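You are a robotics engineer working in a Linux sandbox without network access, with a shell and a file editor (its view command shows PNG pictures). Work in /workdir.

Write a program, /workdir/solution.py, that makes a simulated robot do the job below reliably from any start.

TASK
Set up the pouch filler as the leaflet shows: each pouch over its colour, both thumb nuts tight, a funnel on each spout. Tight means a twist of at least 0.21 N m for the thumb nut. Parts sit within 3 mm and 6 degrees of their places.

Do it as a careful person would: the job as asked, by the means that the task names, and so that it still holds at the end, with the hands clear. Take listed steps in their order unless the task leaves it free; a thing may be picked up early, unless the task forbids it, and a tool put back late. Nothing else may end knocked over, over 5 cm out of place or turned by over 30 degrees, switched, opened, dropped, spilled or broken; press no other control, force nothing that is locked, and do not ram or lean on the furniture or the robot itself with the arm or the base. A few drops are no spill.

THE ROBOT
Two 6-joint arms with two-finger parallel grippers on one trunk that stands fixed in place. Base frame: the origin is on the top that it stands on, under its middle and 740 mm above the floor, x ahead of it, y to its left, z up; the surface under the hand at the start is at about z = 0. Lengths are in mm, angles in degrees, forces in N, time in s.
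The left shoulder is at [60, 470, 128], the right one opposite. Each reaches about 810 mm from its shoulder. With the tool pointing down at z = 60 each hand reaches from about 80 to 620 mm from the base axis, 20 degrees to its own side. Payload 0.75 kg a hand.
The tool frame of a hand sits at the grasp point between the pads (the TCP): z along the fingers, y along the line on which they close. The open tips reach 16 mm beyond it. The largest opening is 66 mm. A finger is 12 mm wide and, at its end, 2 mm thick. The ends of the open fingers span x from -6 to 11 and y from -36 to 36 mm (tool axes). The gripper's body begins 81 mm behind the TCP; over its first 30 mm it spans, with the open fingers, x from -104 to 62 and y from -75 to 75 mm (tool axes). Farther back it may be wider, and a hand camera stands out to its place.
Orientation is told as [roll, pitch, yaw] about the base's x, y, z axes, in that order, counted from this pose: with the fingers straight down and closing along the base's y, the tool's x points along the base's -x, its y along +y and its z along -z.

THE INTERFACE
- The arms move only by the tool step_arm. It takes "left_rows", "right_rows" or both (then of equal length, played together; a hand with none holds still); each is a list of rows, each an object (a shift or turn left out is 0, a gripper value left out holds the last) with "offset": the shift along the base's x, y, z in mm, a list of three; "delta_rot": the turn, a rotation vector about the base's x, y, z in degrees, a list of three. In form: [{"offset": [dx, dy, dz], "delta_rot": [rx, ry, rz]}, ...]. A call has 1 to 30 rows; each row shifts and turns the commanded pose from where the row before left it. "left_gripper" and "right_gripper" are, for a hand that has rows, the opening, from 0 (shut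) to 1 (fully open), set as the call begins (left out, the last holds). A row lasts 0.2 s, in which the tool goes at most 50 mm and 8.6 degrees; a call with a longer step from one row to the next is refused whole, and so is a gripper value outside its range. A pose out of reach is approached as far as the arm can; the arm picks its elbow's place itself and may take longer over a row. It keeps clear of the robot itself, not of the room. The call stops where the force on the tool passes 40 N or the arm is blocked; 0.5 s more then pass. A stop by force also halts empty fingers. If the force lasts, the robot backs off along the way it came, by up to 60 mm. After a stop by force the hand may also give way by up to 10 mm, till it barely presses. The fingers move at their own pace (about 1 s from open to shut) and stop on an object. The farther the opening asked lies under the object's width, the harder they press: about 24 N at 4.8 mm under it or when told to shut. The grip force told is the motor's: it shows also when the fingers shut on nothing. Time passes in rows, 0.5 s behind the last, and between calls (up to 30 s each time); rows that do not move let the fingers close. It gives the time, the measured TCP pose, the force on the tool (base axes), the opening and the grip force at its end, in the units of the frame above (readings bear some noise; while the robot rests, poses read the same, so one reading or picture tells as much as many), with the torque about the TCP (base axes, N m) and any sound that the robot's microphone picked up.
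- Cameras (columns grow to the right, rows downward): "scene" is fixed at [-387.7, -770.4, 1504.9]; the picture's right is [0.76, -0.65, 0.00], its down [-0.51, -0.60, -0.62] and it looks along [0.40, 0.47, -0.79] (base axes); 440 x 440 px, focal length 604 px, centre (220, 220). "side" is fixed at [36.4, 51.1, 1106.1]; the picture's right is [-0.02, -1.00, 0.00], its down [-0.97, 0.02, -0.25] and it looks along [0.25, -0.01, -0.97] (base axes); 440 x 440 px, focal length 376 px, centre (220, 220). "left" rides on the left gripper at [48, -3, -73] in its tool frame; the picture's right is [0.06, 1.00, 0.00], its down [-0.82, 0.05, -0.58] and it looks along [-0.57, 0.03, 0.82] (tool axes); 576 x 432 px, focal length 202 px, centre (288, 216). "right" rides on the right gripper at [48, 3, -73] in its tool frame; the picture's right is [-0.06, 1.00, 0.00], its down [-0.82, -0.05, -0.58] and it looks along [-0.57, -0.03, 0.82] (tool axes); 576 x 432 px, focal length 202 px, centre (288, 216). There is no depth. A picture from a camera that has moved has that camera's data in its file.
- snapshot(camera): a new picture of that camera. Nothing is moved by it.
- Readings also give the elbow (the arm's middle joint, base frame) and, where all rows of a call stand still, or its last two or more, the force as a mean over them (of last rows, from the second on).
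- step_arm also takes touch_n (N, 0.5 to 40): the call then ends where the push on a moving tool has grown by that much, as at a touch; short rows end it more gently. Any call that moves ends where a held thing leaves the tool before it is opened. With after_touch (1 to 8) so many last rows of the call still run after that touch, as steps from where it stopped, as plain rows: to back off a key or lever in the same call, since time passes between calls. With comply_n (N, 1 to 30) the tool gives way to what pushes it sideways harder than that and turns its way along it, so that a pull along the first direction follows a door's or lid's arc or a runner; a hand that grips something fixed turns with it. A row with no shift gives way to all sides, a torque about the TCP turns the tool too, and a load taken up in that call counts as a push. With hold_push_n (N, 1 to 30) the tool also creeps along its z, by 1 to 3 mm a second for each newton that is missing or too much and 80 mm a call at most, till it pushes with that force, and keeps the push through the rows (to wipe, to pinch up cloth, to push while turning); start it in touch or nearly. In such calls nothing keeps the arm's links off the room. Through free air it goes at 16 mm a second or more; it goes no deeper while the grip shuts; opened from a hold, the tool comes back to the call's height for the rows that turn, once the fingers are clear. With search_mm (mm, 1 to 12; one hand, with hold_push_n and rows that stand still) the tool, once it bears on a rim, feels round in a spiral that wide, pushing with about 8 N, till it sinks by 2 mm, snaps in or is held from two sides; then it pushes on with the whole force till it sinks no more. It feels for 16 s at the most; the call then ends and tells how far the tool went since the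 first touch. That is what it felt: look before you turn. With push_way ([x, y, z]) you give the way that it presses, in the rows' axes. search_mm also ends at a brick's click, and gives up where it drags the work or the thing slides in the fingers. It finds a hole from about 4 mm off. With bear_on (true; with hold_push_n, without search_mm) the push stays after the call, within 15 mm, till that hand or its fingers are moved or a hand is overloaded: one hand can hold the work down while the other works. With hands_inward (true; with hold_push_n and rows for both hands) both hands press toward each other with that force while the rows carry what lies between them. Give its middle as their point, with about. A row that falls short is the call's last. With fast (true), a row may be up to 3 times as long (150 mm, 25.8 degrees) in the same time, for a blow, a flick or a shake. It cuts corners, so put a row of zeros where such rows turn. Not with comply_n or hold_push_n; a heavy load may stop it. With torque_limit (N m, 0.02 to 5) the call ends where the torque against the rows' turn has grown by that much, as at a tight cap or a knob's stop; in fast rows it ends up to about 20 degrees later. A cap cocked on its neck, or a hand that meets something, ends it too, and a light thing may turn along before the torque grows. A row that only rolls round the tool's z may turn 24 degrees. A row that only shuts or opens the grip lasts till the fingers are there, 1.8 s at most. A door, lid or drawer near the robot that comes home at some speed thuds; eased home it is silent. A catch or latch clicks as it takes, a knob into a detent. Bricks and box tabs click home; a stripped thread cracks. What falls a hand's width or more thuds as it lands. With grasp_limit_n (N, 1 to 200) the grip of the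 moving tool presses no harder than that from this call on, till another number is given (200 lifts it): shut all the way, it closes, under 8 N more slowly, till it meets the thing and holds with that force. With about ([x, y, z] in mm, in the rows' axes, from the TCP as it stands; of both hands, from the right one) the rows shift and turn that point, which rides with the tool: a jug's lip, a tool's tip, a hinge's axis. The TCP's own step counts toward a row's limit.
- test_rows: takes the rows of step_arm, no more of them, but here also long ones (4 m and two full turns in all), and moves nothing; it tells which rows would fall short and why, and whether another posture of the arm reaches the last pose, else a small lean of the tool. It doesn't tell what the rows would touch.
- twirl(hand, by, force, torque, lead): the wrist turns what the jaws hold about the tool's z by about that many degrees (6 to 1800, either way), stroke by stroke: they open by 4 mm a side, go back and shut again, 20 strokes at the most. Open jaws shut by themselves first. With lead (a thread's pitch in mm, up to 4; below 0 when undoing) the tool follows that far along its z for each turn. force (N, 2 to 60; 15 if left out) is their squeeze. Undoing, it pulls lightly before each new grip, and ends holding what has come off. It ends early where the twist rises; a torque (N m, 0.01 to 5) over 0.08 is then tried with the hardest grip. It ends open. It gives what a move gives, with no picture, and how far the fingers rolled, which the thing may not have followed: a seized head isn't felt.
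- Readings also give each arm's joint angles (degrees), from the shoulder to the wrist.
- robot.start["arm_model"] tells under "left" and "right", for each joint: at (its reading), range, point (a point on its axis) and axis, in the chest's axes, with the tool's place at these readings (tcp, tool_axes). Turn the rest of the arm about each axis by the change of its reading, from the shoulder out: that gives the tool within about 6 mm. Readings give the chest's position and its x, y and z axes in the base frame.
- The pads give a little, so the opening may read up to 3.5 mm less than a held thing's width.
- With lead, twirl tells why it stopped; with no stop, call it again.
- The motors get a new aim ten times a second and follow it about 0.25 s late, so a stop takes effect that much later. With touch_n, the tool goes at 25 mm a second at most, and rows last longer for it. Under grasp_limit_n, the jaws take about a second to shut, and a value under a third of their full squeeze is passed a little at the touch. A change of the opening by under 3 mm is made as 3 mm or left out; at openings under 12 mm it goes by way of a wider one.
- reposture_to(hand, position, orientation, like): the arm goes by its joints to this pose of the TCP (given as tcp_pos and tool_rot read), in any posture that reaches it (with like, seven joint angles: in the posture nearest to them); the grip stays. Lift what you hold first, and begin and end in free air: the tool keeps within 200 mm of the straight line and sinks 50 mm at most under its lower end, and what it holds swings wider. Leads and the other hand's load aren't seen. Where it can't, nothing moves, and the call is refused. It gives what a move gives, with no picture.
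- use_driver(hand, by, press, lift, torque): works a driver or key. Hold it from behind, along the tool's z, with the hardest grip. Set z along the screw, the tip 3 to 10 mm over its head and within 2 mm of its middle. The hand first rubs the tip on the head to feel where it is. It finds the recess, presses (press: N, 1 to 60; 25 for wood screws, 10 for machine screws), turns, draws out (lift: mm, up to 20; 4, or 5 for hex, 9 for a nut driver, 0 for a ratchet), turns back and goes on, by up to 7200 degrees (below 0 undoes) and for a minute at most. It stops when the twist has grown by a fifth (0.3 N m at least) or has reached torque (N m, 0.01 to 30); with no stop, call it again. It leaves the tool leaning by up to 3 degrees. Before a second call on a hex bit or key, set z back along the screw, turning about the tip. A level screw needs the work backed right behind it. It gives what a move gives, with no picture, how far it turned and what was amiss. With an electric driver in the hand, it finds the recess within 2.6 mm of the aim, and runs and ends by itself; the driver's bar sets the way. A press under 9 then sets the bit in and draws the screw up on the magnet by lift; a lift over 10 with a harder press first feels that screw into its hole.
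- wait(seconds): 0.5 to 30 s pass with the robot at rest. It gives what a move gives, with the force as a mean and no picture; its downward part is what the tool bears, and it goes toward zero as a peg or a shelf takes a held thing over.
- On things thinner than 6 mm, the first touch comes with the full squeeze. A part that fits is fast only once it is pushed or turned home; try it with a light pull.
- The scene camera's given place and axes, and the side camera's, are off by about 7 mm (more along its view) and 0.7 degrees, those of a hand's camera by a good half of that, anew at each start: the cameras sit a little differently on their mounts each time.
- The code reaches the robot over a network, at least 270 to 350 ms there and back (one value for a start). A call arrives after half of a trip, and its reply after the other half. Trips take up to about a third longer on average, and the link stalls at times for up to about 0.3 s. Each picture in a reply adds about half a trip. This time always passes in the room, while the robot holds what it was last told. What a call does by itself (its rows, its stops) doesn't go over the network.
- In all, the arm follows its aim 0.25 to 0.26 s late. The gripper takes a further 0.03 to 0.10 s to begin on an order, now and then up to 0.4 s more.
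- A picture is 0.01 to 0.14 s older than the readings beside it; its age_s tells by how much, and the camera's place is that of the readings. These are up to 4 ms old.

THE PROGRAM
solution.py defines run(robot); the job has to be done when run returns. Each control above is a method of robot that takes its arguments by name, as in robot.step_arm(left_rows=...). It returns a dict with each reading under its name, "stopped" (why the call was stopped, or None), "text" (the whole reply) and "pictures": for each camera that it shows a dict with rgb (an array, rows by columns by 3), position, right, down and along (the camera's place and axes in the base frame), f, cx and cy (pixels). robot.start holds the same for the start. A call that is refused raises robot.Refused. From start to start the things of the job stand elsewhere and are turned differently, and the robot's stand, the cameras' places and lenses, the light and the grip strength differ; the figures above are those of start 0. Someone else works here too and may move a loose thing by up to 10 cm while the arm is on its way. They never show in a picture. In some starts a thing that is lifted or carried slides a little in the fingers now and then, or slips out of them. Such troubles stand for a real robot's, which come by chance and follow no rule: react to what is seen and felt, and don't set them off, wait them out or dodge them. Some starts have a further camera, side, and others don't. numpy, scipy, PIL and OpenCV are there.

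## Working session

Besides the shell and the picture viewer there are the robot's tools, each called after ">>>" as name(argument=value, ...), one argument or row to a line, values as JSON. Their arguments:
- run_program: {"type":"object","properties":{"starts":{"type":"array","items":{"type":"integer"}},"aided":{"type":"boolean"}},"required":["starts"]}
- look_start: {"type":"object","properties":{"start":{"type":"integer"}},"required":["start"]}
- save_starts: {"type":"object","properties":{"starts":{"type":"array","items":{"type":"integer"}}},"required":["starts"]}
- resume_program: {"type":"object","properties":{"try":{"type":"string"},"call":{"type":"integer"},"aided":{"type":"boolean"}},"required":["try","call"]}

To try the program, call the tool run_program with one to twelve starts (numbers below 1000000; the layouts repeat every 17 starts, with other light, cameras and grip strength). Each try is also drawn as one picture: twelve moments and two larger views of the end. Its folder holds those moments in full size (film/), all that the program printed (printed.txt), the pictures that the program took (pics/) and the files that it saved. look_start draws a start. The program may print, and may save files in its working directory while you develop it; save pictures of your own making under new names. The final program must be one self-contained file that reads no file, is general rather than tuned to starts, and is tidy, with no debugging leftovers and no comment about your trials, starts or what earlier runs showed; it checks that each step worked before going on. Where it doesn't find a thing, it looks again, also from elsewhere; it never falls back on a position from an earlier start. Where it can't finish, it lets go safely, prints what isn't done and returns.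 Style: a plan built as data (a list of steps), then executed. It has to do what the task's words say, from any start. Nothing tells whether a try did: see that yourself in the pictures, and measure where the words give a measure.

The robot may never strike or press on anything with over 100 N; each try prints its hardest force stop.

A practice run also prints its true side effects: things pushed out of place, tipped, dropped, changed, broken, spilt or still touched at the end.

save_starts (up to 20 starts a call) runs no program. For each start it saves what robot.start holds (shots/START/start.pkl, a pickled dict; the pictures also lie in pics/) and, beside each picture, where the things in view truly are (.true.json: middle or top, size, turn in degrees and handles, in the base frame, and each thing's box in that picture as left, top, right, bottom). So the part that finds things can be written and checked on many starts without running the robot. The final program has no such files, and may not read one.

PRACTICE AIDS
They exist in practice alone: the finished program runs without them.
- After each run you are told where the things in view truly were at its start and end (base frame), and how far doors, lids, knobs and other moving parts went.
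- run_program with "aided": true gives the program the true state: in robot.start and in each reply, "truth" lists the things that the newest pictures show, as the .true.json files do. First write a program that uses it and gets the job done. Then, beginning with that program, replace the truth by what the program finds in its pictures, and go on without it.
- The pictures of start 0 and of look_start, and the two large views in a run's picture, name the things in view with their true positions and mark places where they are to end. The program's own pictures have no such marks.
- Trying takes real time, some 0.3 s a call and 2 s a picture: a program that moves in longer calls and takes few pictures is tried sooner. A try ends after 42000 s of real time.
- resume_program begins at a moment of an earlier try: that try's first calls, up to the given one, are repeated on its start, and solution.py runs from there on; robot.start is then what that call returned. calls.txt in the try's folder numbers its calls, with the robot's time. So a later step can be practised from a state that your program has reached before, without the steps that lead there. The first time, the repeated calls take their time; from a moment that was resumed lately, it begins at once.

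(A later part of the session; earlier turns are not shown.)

```bash
cd /workdir/runs/002_start0; grep -E "GO|left_tcp_pos|left_tool_rot|left_force" printed.txt | tail -26 | cut -c1-200; tail -1 printed.txt | cut -c1-600; cd /workdir; python3 -c "
from PIL import Image
im=Image.open('runs/002_start0/pics/007_left.png').rotate(180); im.resize((im.width*2,im.height*2),Image.LANCZOS).save('v/a.png')"
```

```text
left_tcp_pos: [417.4, 101.1, 228.7]
left_tool_rot: [0.0, -9.5, 0.2]
left_force: [-1.6, 2.7, -0.8]
GO left [330. 120. 260.] [0, 0, 0] real 1.2 []
left_tcp_pos: [334.5, 119.0, 251.6]
left_tool_rot: [0.5, 0.2, 0.2]
left_force: [2.7, -3.8, 0.6]
GO left [330. 120. 261.] [0, 0, 0] real 0.67 []
left_tcp_pos: [333.2, 119.2, 251.8]
left_tool_rot: [0.7, 0.5, 0.3]
left_force: [2.3, -1.8, -0.1]
GO left [330. 120. 262.] [0, 0, 0] real 0.59 []
left_tcp_pos: [332.8, 119.8, 253.4]
left_tool_rot: [0.7, 0.5, 0.3]
left_force: [-0.1, -0.3, -1.1]
GO left [332. 120. 262.] [0, 0, 0] real 0.62 []
left_tcp_pos: [333.0, 119.3, 255.9]
left_tool_rot: [0.5, 0.3, 0.3]
left_force: [-0.4, 1.9, -2.2]
GO left [334. 120. 262.] [0, 0, 0] real 0.83 []
left_tcp_pos: [334.5, 119.8, 257.3]
left_tool_rot: [0.2, 0.1, 0.2]
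left_force: [-2.0, 1.6, -1.1]
left_tcp_pos: [334.7, 119.9, 257.6]
left_tool_rot: [0.2, 0.1, 0.2]
left_force: [-0.8, 2.8, -0.9]
{'stopped': None, 'text': 'left hand would fall short: row 1 (row 1: joint 5 at its end (1 is at the shoulder); short by 225.0 mm and 0.0 degrees; no clear posture reaches the last pose from here)', 'left hand would fall short': 'row 1 (row 1: joint 5 at its end (1 is at the shoulder); short by 225.0 mm and 0.0 degrees; no clear posture reaches the last pose from here)', 'truth': [{'name': 'filling stand', 'centre': [368.0, 49.0, 71.0], 'size': [335.0, 131.0, 141.0], 'yaw': -89.0, 'tilt': 0, 'foot_top_z': [0.0, 141.0]}, {'name': 'pouch rack', 'centre': [294.0, 376.0, 20.0], 'size': [236.0, 103
```

View /workdir/runs/002_start0/film.png

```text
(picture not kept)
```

```bash
mkdir -p /workdir/dev && cd /workdir/dev; cat > kin0.py <<'E'
import numpy as np
from scipy.spatial.transform import Rotation as Rot
R0=np.diag([-1.,1,-1])
def toR(rpy): return Rot.from_euler('xyz',rpy,degrees=True).as_matrix()@R0
def rx(a): a=np.radians(a);c,s=np.cos(a),np.sin(a);return np.array([[1,0,0],[0,c,-s],[0,s,c]])
def ry(a): a=np.radians(a);c,s=np.cos(a),np.sin(a);return np.array([[c,0,s],[0,1,0],[-s,0,c]])
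def rz(a): a=np.radians(a);c,s=np.cos(a),np.sin(a);return np.array([[c,-s,0],[s,c,0],[0,0,1]])
SH={'left':np.array([60.,470,128]),'right':np.array([60.,-470,128])}
SG={'left':-1,'right':1}
TOOL=np.array([[0,0,1.],[0,1,0],[-1,0,0]])
def fk(h,q,full=False):
    s=SG[h]
    R=rz(s*q[0]); ax=[np.array([0,0,s*1.]),R[:,1]]; pts=[SH[h],SH[h]]
    R=R@ry(q[1]); el=SH[h]+R@[59.55,0,300]
    ax.append(R[:,1]);pts.append(el)
    R=R@ry(q[2]-90); wr=el+R@[300,0,0]
    ax.append(s*R[:,0]);pts.append(wr)
    R=R@rx(s*q[3]); ax.append(R[:,1]);pts.append(wr)
    R=R@ry(q[4]); ax.append(s*R[:,0]);pts.append(wr)
    R=R@rx(s*q[5])
    p=wr+R@[199.8,0,0]
    if full: return p,R@TOOL,np.array(ax),np.array(pts)
    return p,R@TOOL
def q6(r,h): q=r[h+'_joint angles']; return np.array(q[:2]+q[3:])
def ik(h,p,Rt):
    s=SG[h]; w=p-199.8*Rt[:,2]-SH[h]
    a=np.degrees(np.arctan2(w[1],w[0])); r=np.hypot(w[0],w[1]); d=np.hypot(r,w[2]); L=np.hypot(59.55,300); b=np.degrees(np.arctan2(59.55,300))
    c=(d*d-L*L-300**2)/(2*L*300)
    if abs(c)>1: return None
    e=np.degrees(np.arccos(c))
    q2=np.degrees(np.arctan2(r,w[2])-np.arctan2(300*np.sin(np.radians(e)),L+300*c))-b
    q3=e+b
    M=(rz(a)@ry(q2+q3-90)).T@Rt@TOOL.T
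    q5=np.degrees(np.arccos(M[0,0])); q4=np.degrees(np.arctan2(M[1,0],-M[2,0])); q6_=np.degrees(np.arctan2(M[0,1],M[0,2]))
    return np.array([s*a,q2,q3,s*q4,q5,s*q6_])
if __name__=='__main__':
    import pickle
    for r in pickle.load(open('../runs/002_start0/log.pkl','rb')):
        if 'left_tcp_pos' in r:
            for h in SH:
                p,R=fk(h,q6(r,h)); Rr=toR(r[h+'_tool_rot'])
                print(h,np.round(p-r[h+'_tcp_pos'],1),np.round(Rot.from_matrix(R@Rr.T).as_rotvec(degrees=True),2),np.round(ik(h,np.array(r[h+'_tcp_pos']),Rr)-q6(r,h),2))
E
python3 kin0.py | head -12
```

```text
left [ 0.3  0.  -0.1] [0.01 0.02 0.  ] [ 0.04 -0.05  0.04 -0.01 -0.01  0.04]
right [ 0.3  0.2 -0. ] [ 0.01 -0.01  0.02] [ 0.02 -0.09  0.16 -0.   -0.05  0.04]
left [ 0.3 -0.1 -0. ] [-0.03  0.04  0.01] [ 0.05 -0.05  0.06 -0.05 -0.02  0.04]
right [-0.   0.2 -0. ] [0.07 0.04 0.01] [ 0.02 -0.   -0.   -0.07  0.03  0.02]
left [-0.1  0.2 -0.3] [0.1 0.1 0. ] [ 0.01 -0.05  0.01 -0.02 -0.1   0.01]
right [ 0.2 -0.2 -0.4] [0.02 0.07 0.01] [ 0.07 -0.01 -0.05 -0.06  0.03  0.07]
left [-0.1 -0.1  0.2] [ 0.03  0.01 -0.01] [-0.02 -0.06  0.14  0.02 -0.1   0.01]
right [ 0.1 -0.1  0.2] [-0.01  0.11  0.01] [ 0.07 -0.05  0.09 -0.07 -0.12  0.07]
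left [ 0.1  0.1 -0.1] [0.03 0.09 0.02] [ 0.04 -0.07  0.09 -0.05 -0.11  0.01]
right [ 0.1  0.  -0.4] [-0.01  0.11  0.01] [ 0.06 -0.07  0.01 -0.07 -0.02  0.06]
left [-0.2  0.1  0. ] [-0.07 -0.01 -0.1 ] [ 0.    0.1  -0.14 -0.03  0.11  0.09]
right [ 0.1 -0.1  0.2] [0.07 0.04 0.01] [ 0.06  0.01  0.02 -0.07 -0.01  0.06]
```

```bash
cd /workdir/dev; cat > base0.py <<'E'
import pickle, time
def pose_R(yaw,tilt=0,az=0):
    return rz(az)@ry(-tilt)@rz(-az)@rz(yaw)@R0
class Dev:
    def __init__(s,robot):
        s.robot=robot; s.r=dict(robot.start); s.log=[]; s.shots=[]
        s.cmd={h:(np.array(robot.start[h+'_tcp_pos']),toR(robot.start[h+'_tool_rot'])) for h in SH}
    def rows(s,h,path):
        p0,Ra=s.cmd[h]; out=[]
        for p,R in path:
            out.append({'offset':[float(v) for v in p-p0],'delta_rot':[float(v) for v in Rot.from_matrix(R@Ra.T).as_rotvec(degrees=True)]}); p0,Ra=p,R
        return out
    def play(s,h,path,**k):
        for i in range(0,len(path),30):
            part=path[i:i+30]
            r=s.robot.step_arm(**{h+'_rows':s.rows(h,part)},**k); s.r=r; s.cmd[h]=part[-1]
            s.log.append((h,part[-1],{a:b for a,b in r.items() if a!='truth'}))
            if r['stopped']:
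                print('STOP',r['stopped']); s.cmd[h]=(np.array(r[h+'_tcp_pos']),toR(r[h+'_tool_rot'])); break
        return r
    def line(s,h,p,R,step=35,**k):
        p0,Ra=s.cmd[h]; p=np.array(p,float)
        rv=Rot.from_matrix(R@Ra.T).as_rotvec(degrees=True)
        n=int(max(np.linalg.norm(p-p0)/step,np.linalg.norm(rv)/7))+1
        return s.play(h,[(p0+(p-p0)*t,Rot.from_rotvec(rv*t,degrees=True).as_matrix()@Ra) for t in np.arange(1,n+1)/n],**k)
    def joint(s,h,p,R,**k):
        qa=ik(h,*s.cmd[h]); qb=ik(h,np.array(p,float),R)
        if qb is None or qb[4]>124 or abs(qb[5])>173 or qb[1]>69: print('UNREACH',h,p,qb); return None
        for n in range(1,200):
            path=[fk(h,qa+(qb-qa)*t) for t in np.arange(1,n+1)/n]
            rows=s.rows(h,path)
            if max(np.linalg.norm(r['offset']) for r in rows)<40 and max(np.linalg.norm(r['delta_rot']) for r in rows)<8: break
        return s.play(h,path,**k)
    def snap(s,c,tag=''):
        r=s.robot.snapshot(camera=c); pic=dict(r['pictures'][c]); pic['cam']=c; pic['read']={a:b for a,b in s.r.items() if a not in('truth','pictures','text')}; pic['truth']=r.get('truth'); pic['tag']=tag
        s.shots.append(pic); return pic
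    def visit(s,h,p,R,safe=250,tag=''):
        p=np.array(p,float); p0,Ra=s.cmd[h]
        if ik(h,p,R) is None: print('UNREACH',p); return
        if p0[2]<safe-1: s.line(h,[p0[0],p0[1],safe],Ra)
        if s.joint(h,[p[0],p[1],max(safe,p[2])],R) is None: return
        if p[2]<safe: s.line(h,p,R)
        s.robot.wait(seconds=0.5)
        s.r=s.robot.wait(seconds=0.5)
        s.snap(h,tag)
    def save(s):
        pickle.dump((s.log,s.shots),open('log.pkl','wb'))
E
cat > exp1.py <<'E'
def run(robot):
    d=Dev(robot)
    d.joint('right',[300,-400,300],pose_R(0))
    V=d.visit
    h='left'
    V(h,[330,376,80],pose_R(0),tag='rack')
    V(h,[300,400,70],pose_R(0),tag='rack')
    V(h,[300,330,70],pose_R(-90),tag='rack')
    V(h,[300,420,70],pose_R(-90),tag='rack')
    V(h,[190,170,40],pose_R(0),tag='nut')
    V(h,[170,266,80],pose_R(0),tag='funnel')
    V(h,[195,266,85],pose_R(0),tag='funnel')
    V(h,[130,65,140],pose_R(15),tag='pouch')
    V(h,[130,75,140],pose_R(-75),tag='pouch')
    V(h,[270,140,40],pose_R(-60),tag='bridge')
    V(h,[245,130,40],pose_R(-90),tag='bridge')
    V(h,[365,199,165],pose_R(0),tag='post')
    V(h,[365,205,170],pose_R(-90,45,-90),tag='post')
    V(h,[395,110,170],pose_R(0),tag='stand')
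    V(h,[440,460,60],pose_R(0,45,0),tag='funnelside')
    V(h,[450,100,230],pose_R(0,55,0),safe=260,tag='leaflet')
    V(h,[450,0,230],pose_R(0,55,0),safe=230,tag='leaflet')
    d.save()
E
cat > mk.sh <<'E'
#!/bin/bash
cd /workdir/dev; (sed '/^if __name__/,$d' kin0.py; cat base0.py $1) > ../solution.py
E
chmod +x mk.sh; ./mk.sh exp1.py
```

```text
(no output)
```

>>> run_program(
  starts=[0],
)

```text
start 0: the program ran to its end; ended at 154 s after 101 calls; force stops 0; side effects: none; picture: runs/003_start0/film.png
truly, at the start (base frame, mm): filling stand middle [368.0, 49.0, 71.0], turned -89.0 degrees; pouch rack middle [294.0, 376.0, 20.0], turned -96.0 degrees; blue bridge middle [245.0, 27.0, 5.0], turned -89.0 degrees; empty kale pouch middle [123.0, 65.0, 60.0], turned 15.0 degrees; small funnel middle [459.0, 458.0, 28.0], turned 87.0 degrees; empty kale pouch middle [454.0, -312.0, 60.0], turned -89.0 degrees; small funnel middle [671.0, 289.0, 28.0], turned -48.0 degrees; empty carrot pouch middle [150.0, -306.0, 60.0], turned 144.0 degrees; small funnel middle [146.0, 266.0, 28.0], turned -176.0 degrees; empty carrot pouch middle [335.0, -225.0, 60.0], turned -176.0 degrees; small funnel middle [618.0, 440.0, 28.0], turned -162.0 degrees; thumb nut middle [171.0, 170.0, 10.0], turned -46.0 degrees; thumb nut middle [477.0, 207.0, 10.0], turned 76.0 degrees; leaflet middle [611.0, 10.0, 133.0], turned -90.0 degrees; funnel holder middle [448.0, 345.0, 7.0], turned -90.0 degrees; pusher middle [398.0, -405.0, 39.0], turned -90.0 degrees
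truly, at the end (base frame, mm): filling stand middle [368.0, 49.0, 71.0], turned -89.0 degrees; pouch rack middle [294.0, 376.0, 20.0], turned -96.0 degrees; blue bridge middle [245.0, 27.0, 5.0], turned -89.0 degrees; empty kale pouch middle [123.0, 65.0, 60.0], turned 15.0 degrees; small funnel middle [463.0, 462.0, 28.0], turned 88.0 degrees; empty kale pouch middle [454.0, -312.0, 60.0], turned -89.0 degrees; small funnel middle [671.0, 289.0, 28.0], turned -48.0 degrees; empty carrot pouch middle [150.0, -306.0, 60.0], turned 144.0 degrees; small funnel middle [150.0, 359.0, 21.0], turned -158.0 degrees; empty carrot pouch middle [335.0, -225.0, 60.0], turned -176.0 degrees; small funnel middle [618.0, 440.0, 28.0], turned -162.0 degrees; thumb nut middle [171.0, 170.0, 10.0], turned -46.0 degrees; thumb nut middle [477.0, 207.0, 10.0], turned 76.0 degrees; leaflet middle [611.0, 10.0, 133.0], turned -90.0 degrees; auger middle [288.0, -410.0, 49.0], turned -90.0 degrees; pusher middle [398.0, -405.0, 39.0], turned -90.0 degrees
```

```bash
cd /workdir/dev; cat ../runs/003_start0/printed.txt; cat > mont.py <<'E'
import sys,pickle,numpy as np,cv2
def montage(ims,out,cols=3,scale=1.0,labels=None):
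    ims=[cv2.resize(np.ascontiguousarray(i),None,fx=scale,fy=scale,interpolation=cv2.INTER_CUBIC if scale>=1 else cv2.INTER_AREA) for i in ims]
    H=max(i.shape[0] for i in ims);W=max(i.shape[1] for i in ims)
    M=np.zeros((H*((len(ims)+cols-1)//cols),W*cols,3),np.uint8)
    for k,i in enumerate(ims):
        i=i.copy()
        cv2.putText(i,str(labels[k] if labels else k),(4,14),0,0.5,(255,0,0),1)
        M[k//cols*H:k//cols*H+i.shape[0],k%cols*W:k%cols*W+i.shape[1]]=i
    cv2.imwrite(out,M[...,::-1])
if __name__=='__main__':
    log,shots=pickle.load(open(sys.argv[1]+'/log.pkl','rb'))
    idx=eval(sys.argv[2]) if len(sys.argv)>2 else range(len(shots))
    rows=int(sys.argv[3]) if len(sys.argv)>3 else 432
    montage([shots[i]['rgb'][:rows] for i in idx],'/workdir/v/a.png',labels=[f"{i} {shots[i]['tag']}" for i in idx])
E
python3 mont.py ../runs/003_start0 "range(15)" 270
```

```text
(no output)
```

View /workdir/v/a.png

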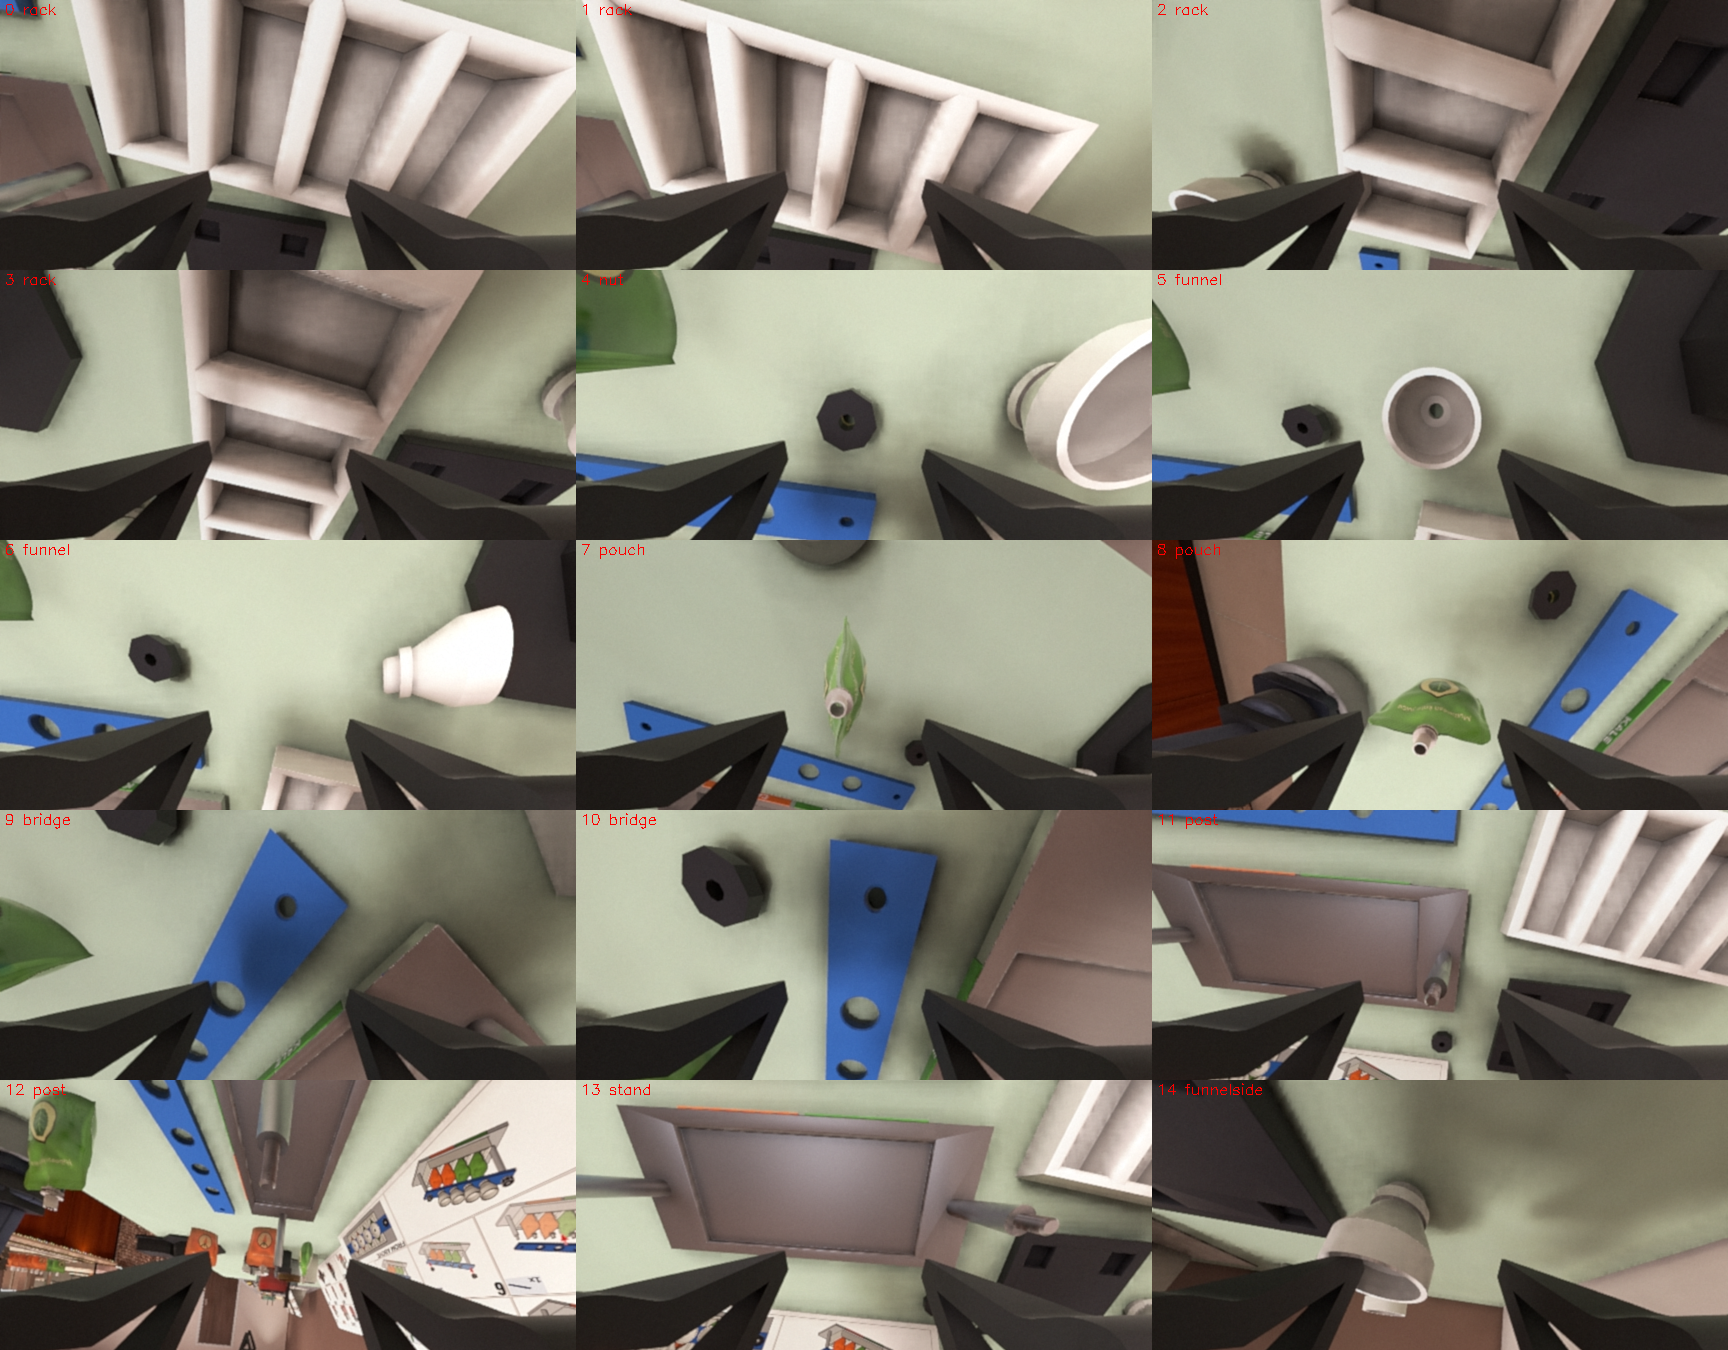

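```bash
cd /workdir/dev; python3 -c "
import pickle,numpy as np,cv2
from mont import montage
log,S=pickle.load(open('../runs/003_start0/log.pkl','rb'))
montage([S[15]['rgb'][::-1,::-1][100:,60:516],S[16]['rgb'][::-1,::-1][100:,60:516]],'/workdir/v/a.png',2,2.0)
c=lambda i,x,y,r=70:cv2.getRectSubPix(S[i]['rgb'],(2*r,2*r),(x,y))
montage([c(6,450,115),c(12,275,70),c(13,460,140),c(4,272,150),c(8,275,180),c(5,280,148),c(10,150,75),c(14,225,165)],'/workdir/v/b.png',4,3.0)
"
```

```text
(no output)
```

View /workdir/v/a.png

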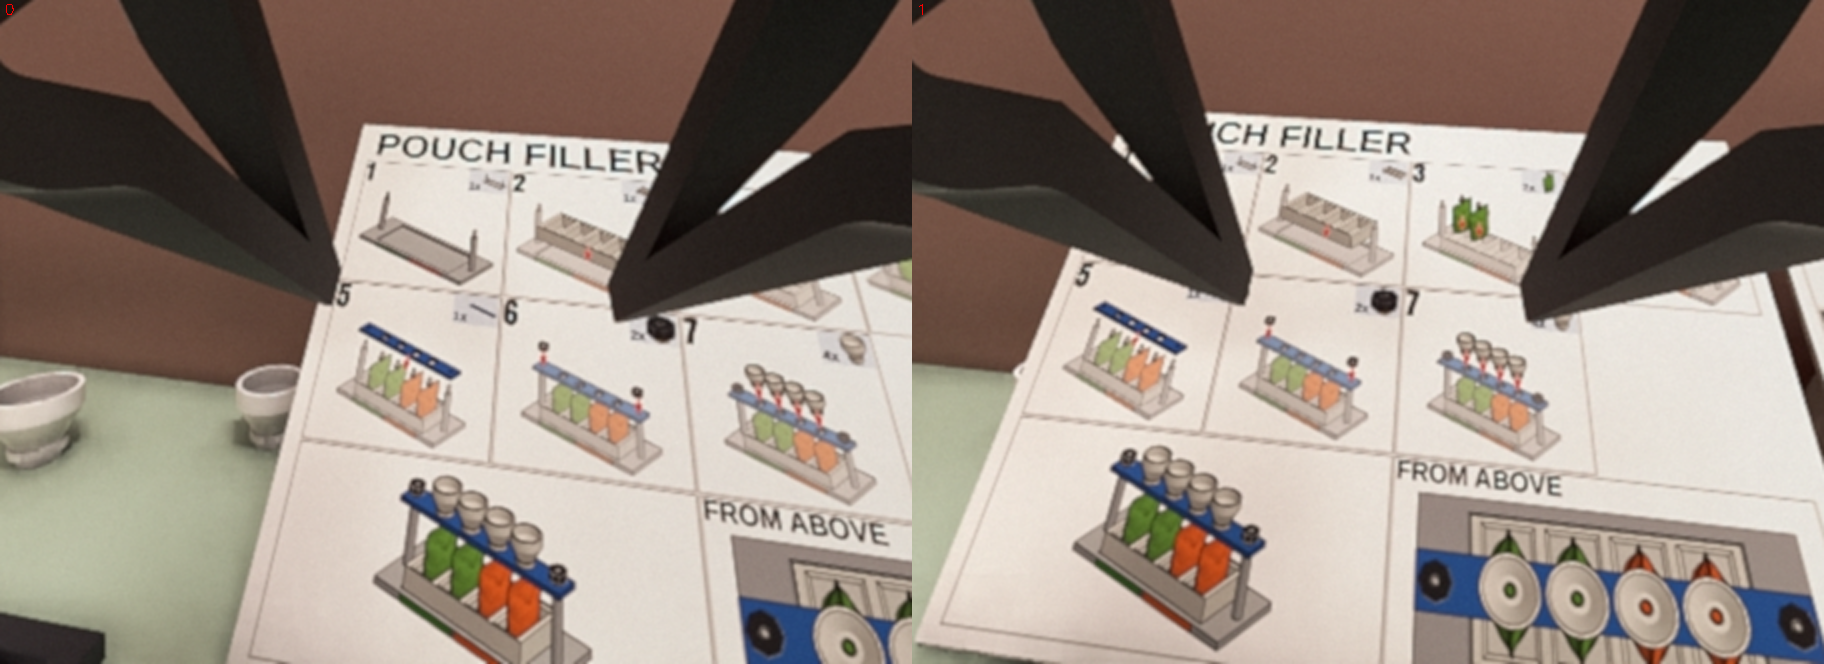

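View /workdir/v/b.png

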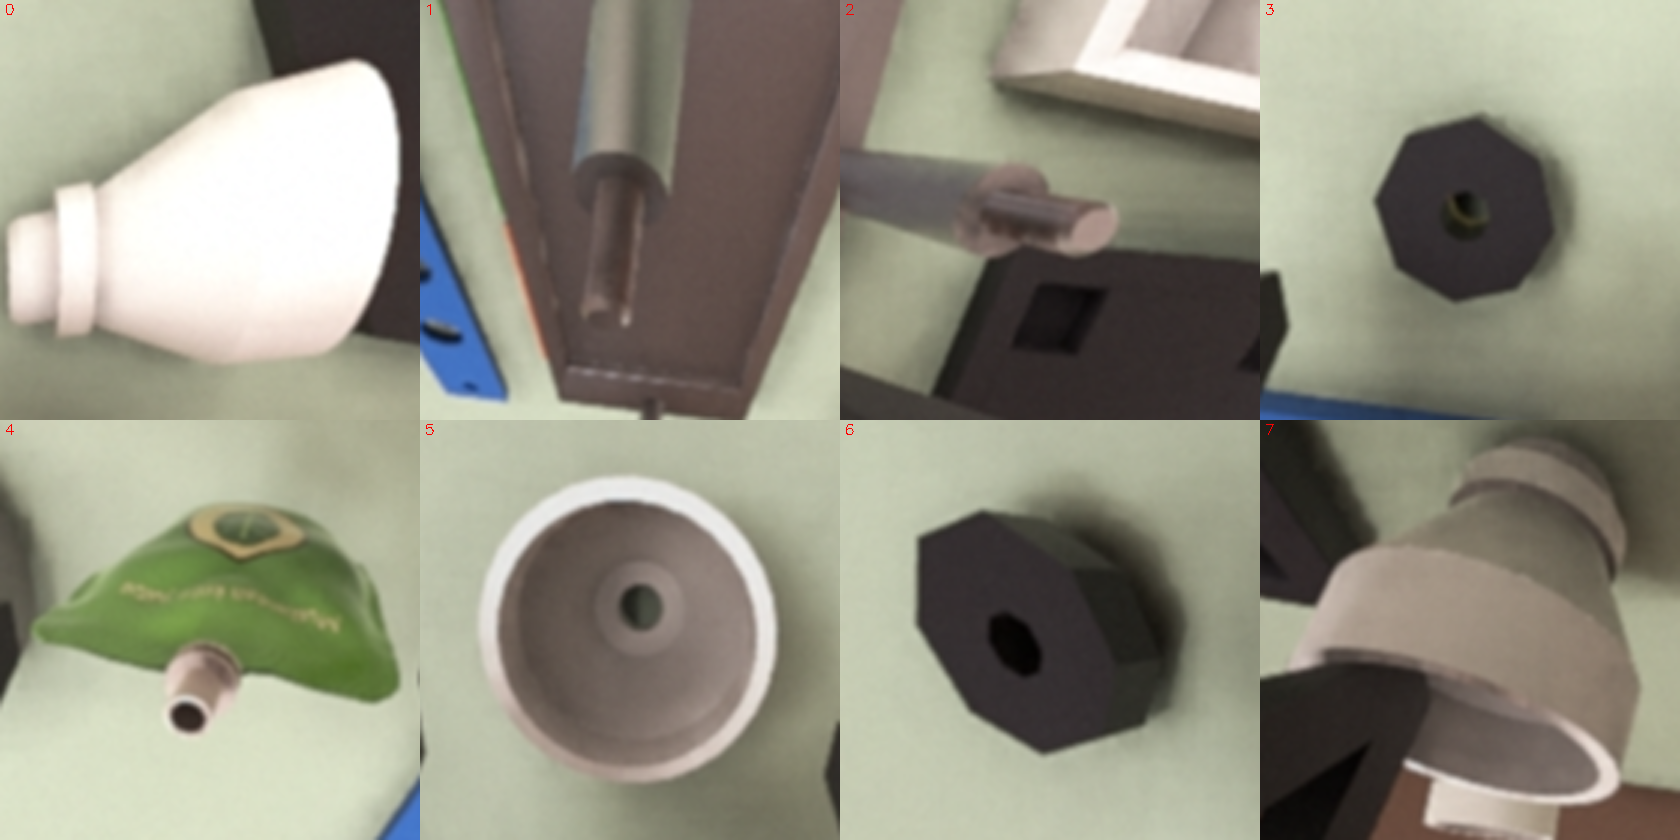

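```bash
cd /workdir/dev; cat > exp2.py <<'E'
def run(robot):
    d=Dev(robot)
    rng=np.random.default_rng(int(abs(robot.start['left_tcp_pos'][1])*10))
    for h,o in(('left','right'),('right','left')):
        s=-SG[h]
        d.joint(o,[280,-s*430,300],pose_R(0))
        n=0
        while n<36:
            p=np.array([rng.uniform(180,430),s*rng.uniform(-60,330),rng.uniform(195,300)])
            R=pose_R(s*rng.uniform(-215,100),rng.choice([0,0,rng.uniform(0,45)]),-s*rng.uniform(20,120))
            q=ik(h,p,R)
            if q is None or q[4]>122 or abs(q[5])>170 or q[1]>65 or q[2]<22 or q[4]<30: continue
            loc=(np.array([[310,0,10],[357,150,10],[357,-150,10],[240,150,10],[240,-150,10]])-p)@R-[48,0,-73]
            zc=loc@[-0.57,0,0.82]; v=loc@[-0.82,0,-0.58]/zc*202+216; u=loc[:,1]/zc*202+288
            ok=(zc>0)&(v>10)&(v<200)&(u>10)&(u<566)
            if ok.sum()<4: continue
            if d.joint(h,p,R) is None: continue
            d.r=robot.wait(seconds=0.5); pic=d.snap(h); pic['cmd']=(p,R); n+=1
    d.joint('right',[280,-430,300],pose_R(0))
    d.snap('scene'); d.snap('side')
    for h in SH:
        for g in (0,0.15,0.3,0.45,0.6,0.8,1):
            d.r=robot.step_arm(**{h+'_rows':[{}]*6,h+'_gripper':g}); d.snap(h,'g%.2f'%g)
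    d.save()
E
./mk.sh exp2.py
```

```text
(no output)
```

>>> run_program(
  starts=[4,12,7],
  aided=true,
)

```text
start 4: the program ran to its end; ended at 430 s after 249 calls; force stops 0; side effects: none; picture: runs/004_start4/film.png
truly, at the start (base frame, mm): filling stand middle [357.0, -5.0, 71.0], turned -90.0 degrees; pouch rack middle [133.0, 301.0, 20.0], turned -159.0 degrees; blue bridge middle [240.0, -5.0, 5.0], turned -90.0 degrees; empty kale pouch middle [187.0, -330.0, 60.0], turned -78.0 degrees; small funnel middle [482.0, 198.0, 28.0], turned 79.0 degrees; empty kale pouch middle [346.0, -321.0, 60.0], turned -21.0 degrees; small funnel middle [329.0, 235.0, 28.0], turned -176.0 degrees; empty carrot pouch middle [126.0, -40.0, 60.0], turned -150.0 degrees; small funnel middle [412.0, 278.0, 33.0], turned -90.0 degrees; empty carrot pouch middle [485.0, -140.0, 60.0], turned 5.0 degrees; small funnel middle [592.0, 274.0, 28.0], turned 163.0 degrees; thumb nut middle [443.0, -305.0, 10.0], turned 118.0 degrees; thumb nut middle [439.0, -218.0, 10.0], turned 60.0 degrees; leaflet middle [642.0, -5.0, 133.0], turned -90.0 degrees; funnel holder middle [454.0, 321.0, 7.0], turned -90.0 degrees; auger middle [288.0, -460.0, 49.0], turned -90.0 degrees
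truly, at the end (base frame, mm): filling stand middle [357.0, -5.0, 71.0], turned -90.0 degrees; pouch rack middle [133.0, 301.0, 20.0], turned -159.0 degrees; blue bridge middle [240.0, -5.0, 5.0], turned -90.0 degrees; empty kale pouch middle [187.0, -330.0, 60.0], turned -78.0 degrees; small funnel middle [482.0, 198.0, 28.0], turned 79.0 degrees; empty kale pouch middle [346.0, -321.0, 60.0], turned -21.0 degrees; small funnel middle [329.0, 235.0, 28.0], turned -176.0 degrees; empty carrot pouch middle [126.0, -40.0, 60.0], turned -150.0 degrees; small funnel middle [412.0, 278.0, 33.0], turned -90.0 degrees; empty carrot pouch middle [485.0, -140.0, 60.0], turned 5.0 degrees; small funnel middle [592.0, 274.0, 28.0], turned 163.0 degrees; thumb nut middle [443.0, -305.0, 10.0], turned 118.0 degrees; thumb nut middle [439.0, -218.0, 10.0], turned 60.0 degrees; auger middle [288.0, -460.0, 49.0], turned -90.0 degrees; pusher middle [398.0, -455.0, 39.0], turned -90.0 degrees; wiper cage middle [283.0, -575.0, 36.0], turned -90.0 degrees
STOP stopped in row 8 (left hand): the arm was blocked (upper arm on something outside); the commanded pose is now the measured one
STOP stopped in row 11 (left hand): the arm was blocked (upper arm on something outside); the commanded pose is now the measured one

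start 12: the program ran to its end; ended at 467 s after 251 calls; force stops 0; side effects: none; picture: runs/004_start12/film.png
truly, at the start (base frame, mm): filling stand middle [357.0, -5.0, 71.0], turned -90.0 degrees; pouch rack middle [184.0, 280.0, 20.0], turned -10.0 degrees; blue bridge middle [192.0, -18.0, 5.0], turned -85.0 degrees; empty kale pouch middle [262.0, -359.0, 60.0], turned 47.0 degrees; small funnel middle [481.0, 396.0, 28.0], turned 35.0 degrees; empty kale pouch middle [403.0, -330.0, 60.0], turned 7.0 degrees; small funnel middle [647.0, 284.0, 28.0], turned 158.0 degrees; empty carrot pouch middle [257.0, -261.0, 60.0], turned 12.0 degrees; small funnel middle [397.0, 244.0, 33.0], turned -92.0 degrees; empty carrot pouch middle [453.0, -237.0, 60.0], turned -140.0 degrees; small funnel middle [562.0, 289.0, 28.0], turned -24.0 degrees; thumb nut middle [480.0, 145.0, 10.0], turned -162.0 degrees; thumb nut middle [481.0, 6.0, 10.0], turned 54.0 degrees; pusher middle [398.0, -455.0, 39.0], turned -90.0 degrees; auger middle [288.0, -460.0, 49.0], turned -90.0 degrees; funnel holder middle [440.0, 285.0, 7.0], turned -92.0 degrees
truly, at the end (base frame, mm): filling stand middle [357.0, -5.0, 71.0], turned -90.0 degrees; pouch rack middle [184.0, 280.0, 20.0], turned -10.0 degrees; blue bridge middle [192.0, -18.0, 5.0], turned -85.0 degrees; empty kale pouch middle [262.0, -359.0, 60.0], turned 47.0 degrees; small funnel middle [481.0, 396.0, 28.0], turned 35.0 degrees; empty kale pouch middle [403.0, -330.0, 60.0], turned 7.0 degrees; small funnel middle [647.0, 284.0, 28.0], turned 158.0 degrees; empty carrot pouch middle [257.0, -261.0, 60.0], turned 12.0 degrees; small funnel middle [397.0, 244.0, 33.0], turned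 -92.0 degrees; empty carrot pouch middle [453.0, -237.0, 60.0], turned -140.0 degrees; small funnel middle [562.0, 289.0, 28.0], turned -24.0 degrees; thumb nut middle [480.0, 145.0, 10.0], turned -162.0 degrees; thumb nut middle [481.0, 6.0, 10.0], turned 54.0 degrees; auger middle [288.0, -460.0, 49.0], turned -90.0 degrees; pusher middle [398.0, -455.0, 39.0], turned -90.0 degrees; wiper cage middle [283.0, -575.0, 36.0], turned -90.0 degrees

start 7: the program ran to its end; ended at 414 s after 249 calls; force stops 0; side effects: none; picture: runs/004_start7/film.png
truly, at the start (base frame, mm): filling stand middle [357.0, -5.0, 71.0], turned -90.0 degrees; pouch rack middle [300.0, 328.0, 20.0], turned -95.0 degrees; blue bridge middle [200.0, 23.0, 5.0], turned -109.0 degrees; empty kale pouch middle [465.0, -243.0, 60.0], turned -59.0 degrees; small funnel middle [472.0, 161.0, 28.0], turned 12.0 degrees; empty kale pouch middle [311.0, -312.0, 60.0], turned -8.0 degrees; small funnel middle [582.0, 378.0, 28.0], turned -72.0 degrees; empty carrot pouch middle [334.0, -382.0, 60.0], turned 173.0 degrees; small funnel middle [107.0, 244.0, 28.0], turned 56.0 degrees; empty carrot pouch middle [139.0, -246.0, 60.0], turned 97.0 degrees; small funnel middle [454.0, 437.0, 28.0], turned -85.0 degrees; thumb nut middle [474.0, 73.0, 10.0], turned 165.0 degrees; thumb nut middle [432.0, -337.0, 10.0], turned -40.0 degrees; pusher middle [398.0, -455.0, 39.0], turned -90.0 degrees; beaker middle [488.0, -465.0, 50.0], turned -90.0 degrees; auger middle [288.0, -460.0, 49.0], turned -90.0 degrees
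truly, at the end (base frame, mm): filling stand middle [357.0, -5.0, 71.0], turned -90.0 degrees; pouch rack middle [300.0, 328.0, 20.0], turned -95.0 degrees; blue bridge middle [200.0, 23.0, 5.0], turned -109.0 degrees; empty kale pouch middle [465.0, -243.0, 60.0], turned -59.0 degrees; small funnel middle [472.0, 161.0, 28.0], turned 12.0 degrees; empty kale pouch middle [311.0, -312.0, 60.0], turned -8.0 degrees; small funnel middle [582.0, 378.0, 28.0], turned -72.0 degrees; empty carrot pouch middle [334.0, -382.0, 60.0], turned 173.0 degrees; small funnel middle [107.0, 244.0, 28.0], turned 56.0 degrees; empty carrot pouch middle [139.0, -246.0, 60.0], turned 97.0 degrees; small funnel middle [454.0, 437.0, 28.0], turned -85.0 degrees; thumb nut middle [474.0, 73.0, 10.0], turned 165.0 degrees; thumb nut middle [432.0, -337.0, 10.0], turned -40.0 degrees; auger middle [288.0, -460.0, 49.0], turned -90.0 degrees; pusher middle [398.0, -455.0, 39.0], turned -90.0 degrees; wiper cage middle [283.0, -575.0, 36.0], turned -90.0 degrees
STOP stopped in row 9 (left hand): the arm was blocked (upper arm on something outside); the commanded pose is now the measured one
STOP stopped in row 6 (left hand): the arm was blocked (upper arm on something outside); the commanded pose is now the measured one
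```

```bash
cd /workdir/dev; python3 -c "
import pickle,numpy as np
for f in ['004_start4','004_start7']:
    log,S=pickle.load(open('../runs/%s/log.pkl'%f,'rb'))
    for h,c,r in log:
        if r['stopped']: print(f,r['left_tcp_pos'],r['left_joint angles'],r['left_elbow'],r['left_force'])
    print('max elbow y',sorted([r['left_elbow'][1] for h,c,r in log])[-6:])
"
python3 mont.py ../runs/004_start4 "[0,1,2,3,40,41,74,75,76,81,82,83]" 300
```

```text
004_start4 [270.7, 217.6, 222.6] [54.6, -25.7, 0.0, 122.2, -9.4, 51.4, -126.0] [15.9, 532.0, 423.8] [0.2, 1.1, -0.9]
004_start4 [205.3, 170.5, 287.3] [64.6, -24.4, 0.0, 108.3, -0.8, 64.6, -10.7] [30.0, 532.8, 426.0] [-0.6, 0.5, -1.0]
max elbow y [487.9, 512.2, 513.1, 522.0, 532.0, 532.8]
004_start7 [285.3, 250.4, 245.9] [47.8, -26.6, 0.0, 117.1, -6.3, 61.0, 2.9] [4.8, 530.2, 423.2] [-0.5, 0.7, -1.4]
004_start7 [272.8, 286.4, 287.0] [39.3, -29.0, 0.0, 109.2, 2.2, 76.6, 15.2] [-11.8, 528.9, 419.0] [1.7, 0.5, 0.7]
max elbow y [492.0, 507.0, 519.2, 525.2, 528.9, 530.2]
```

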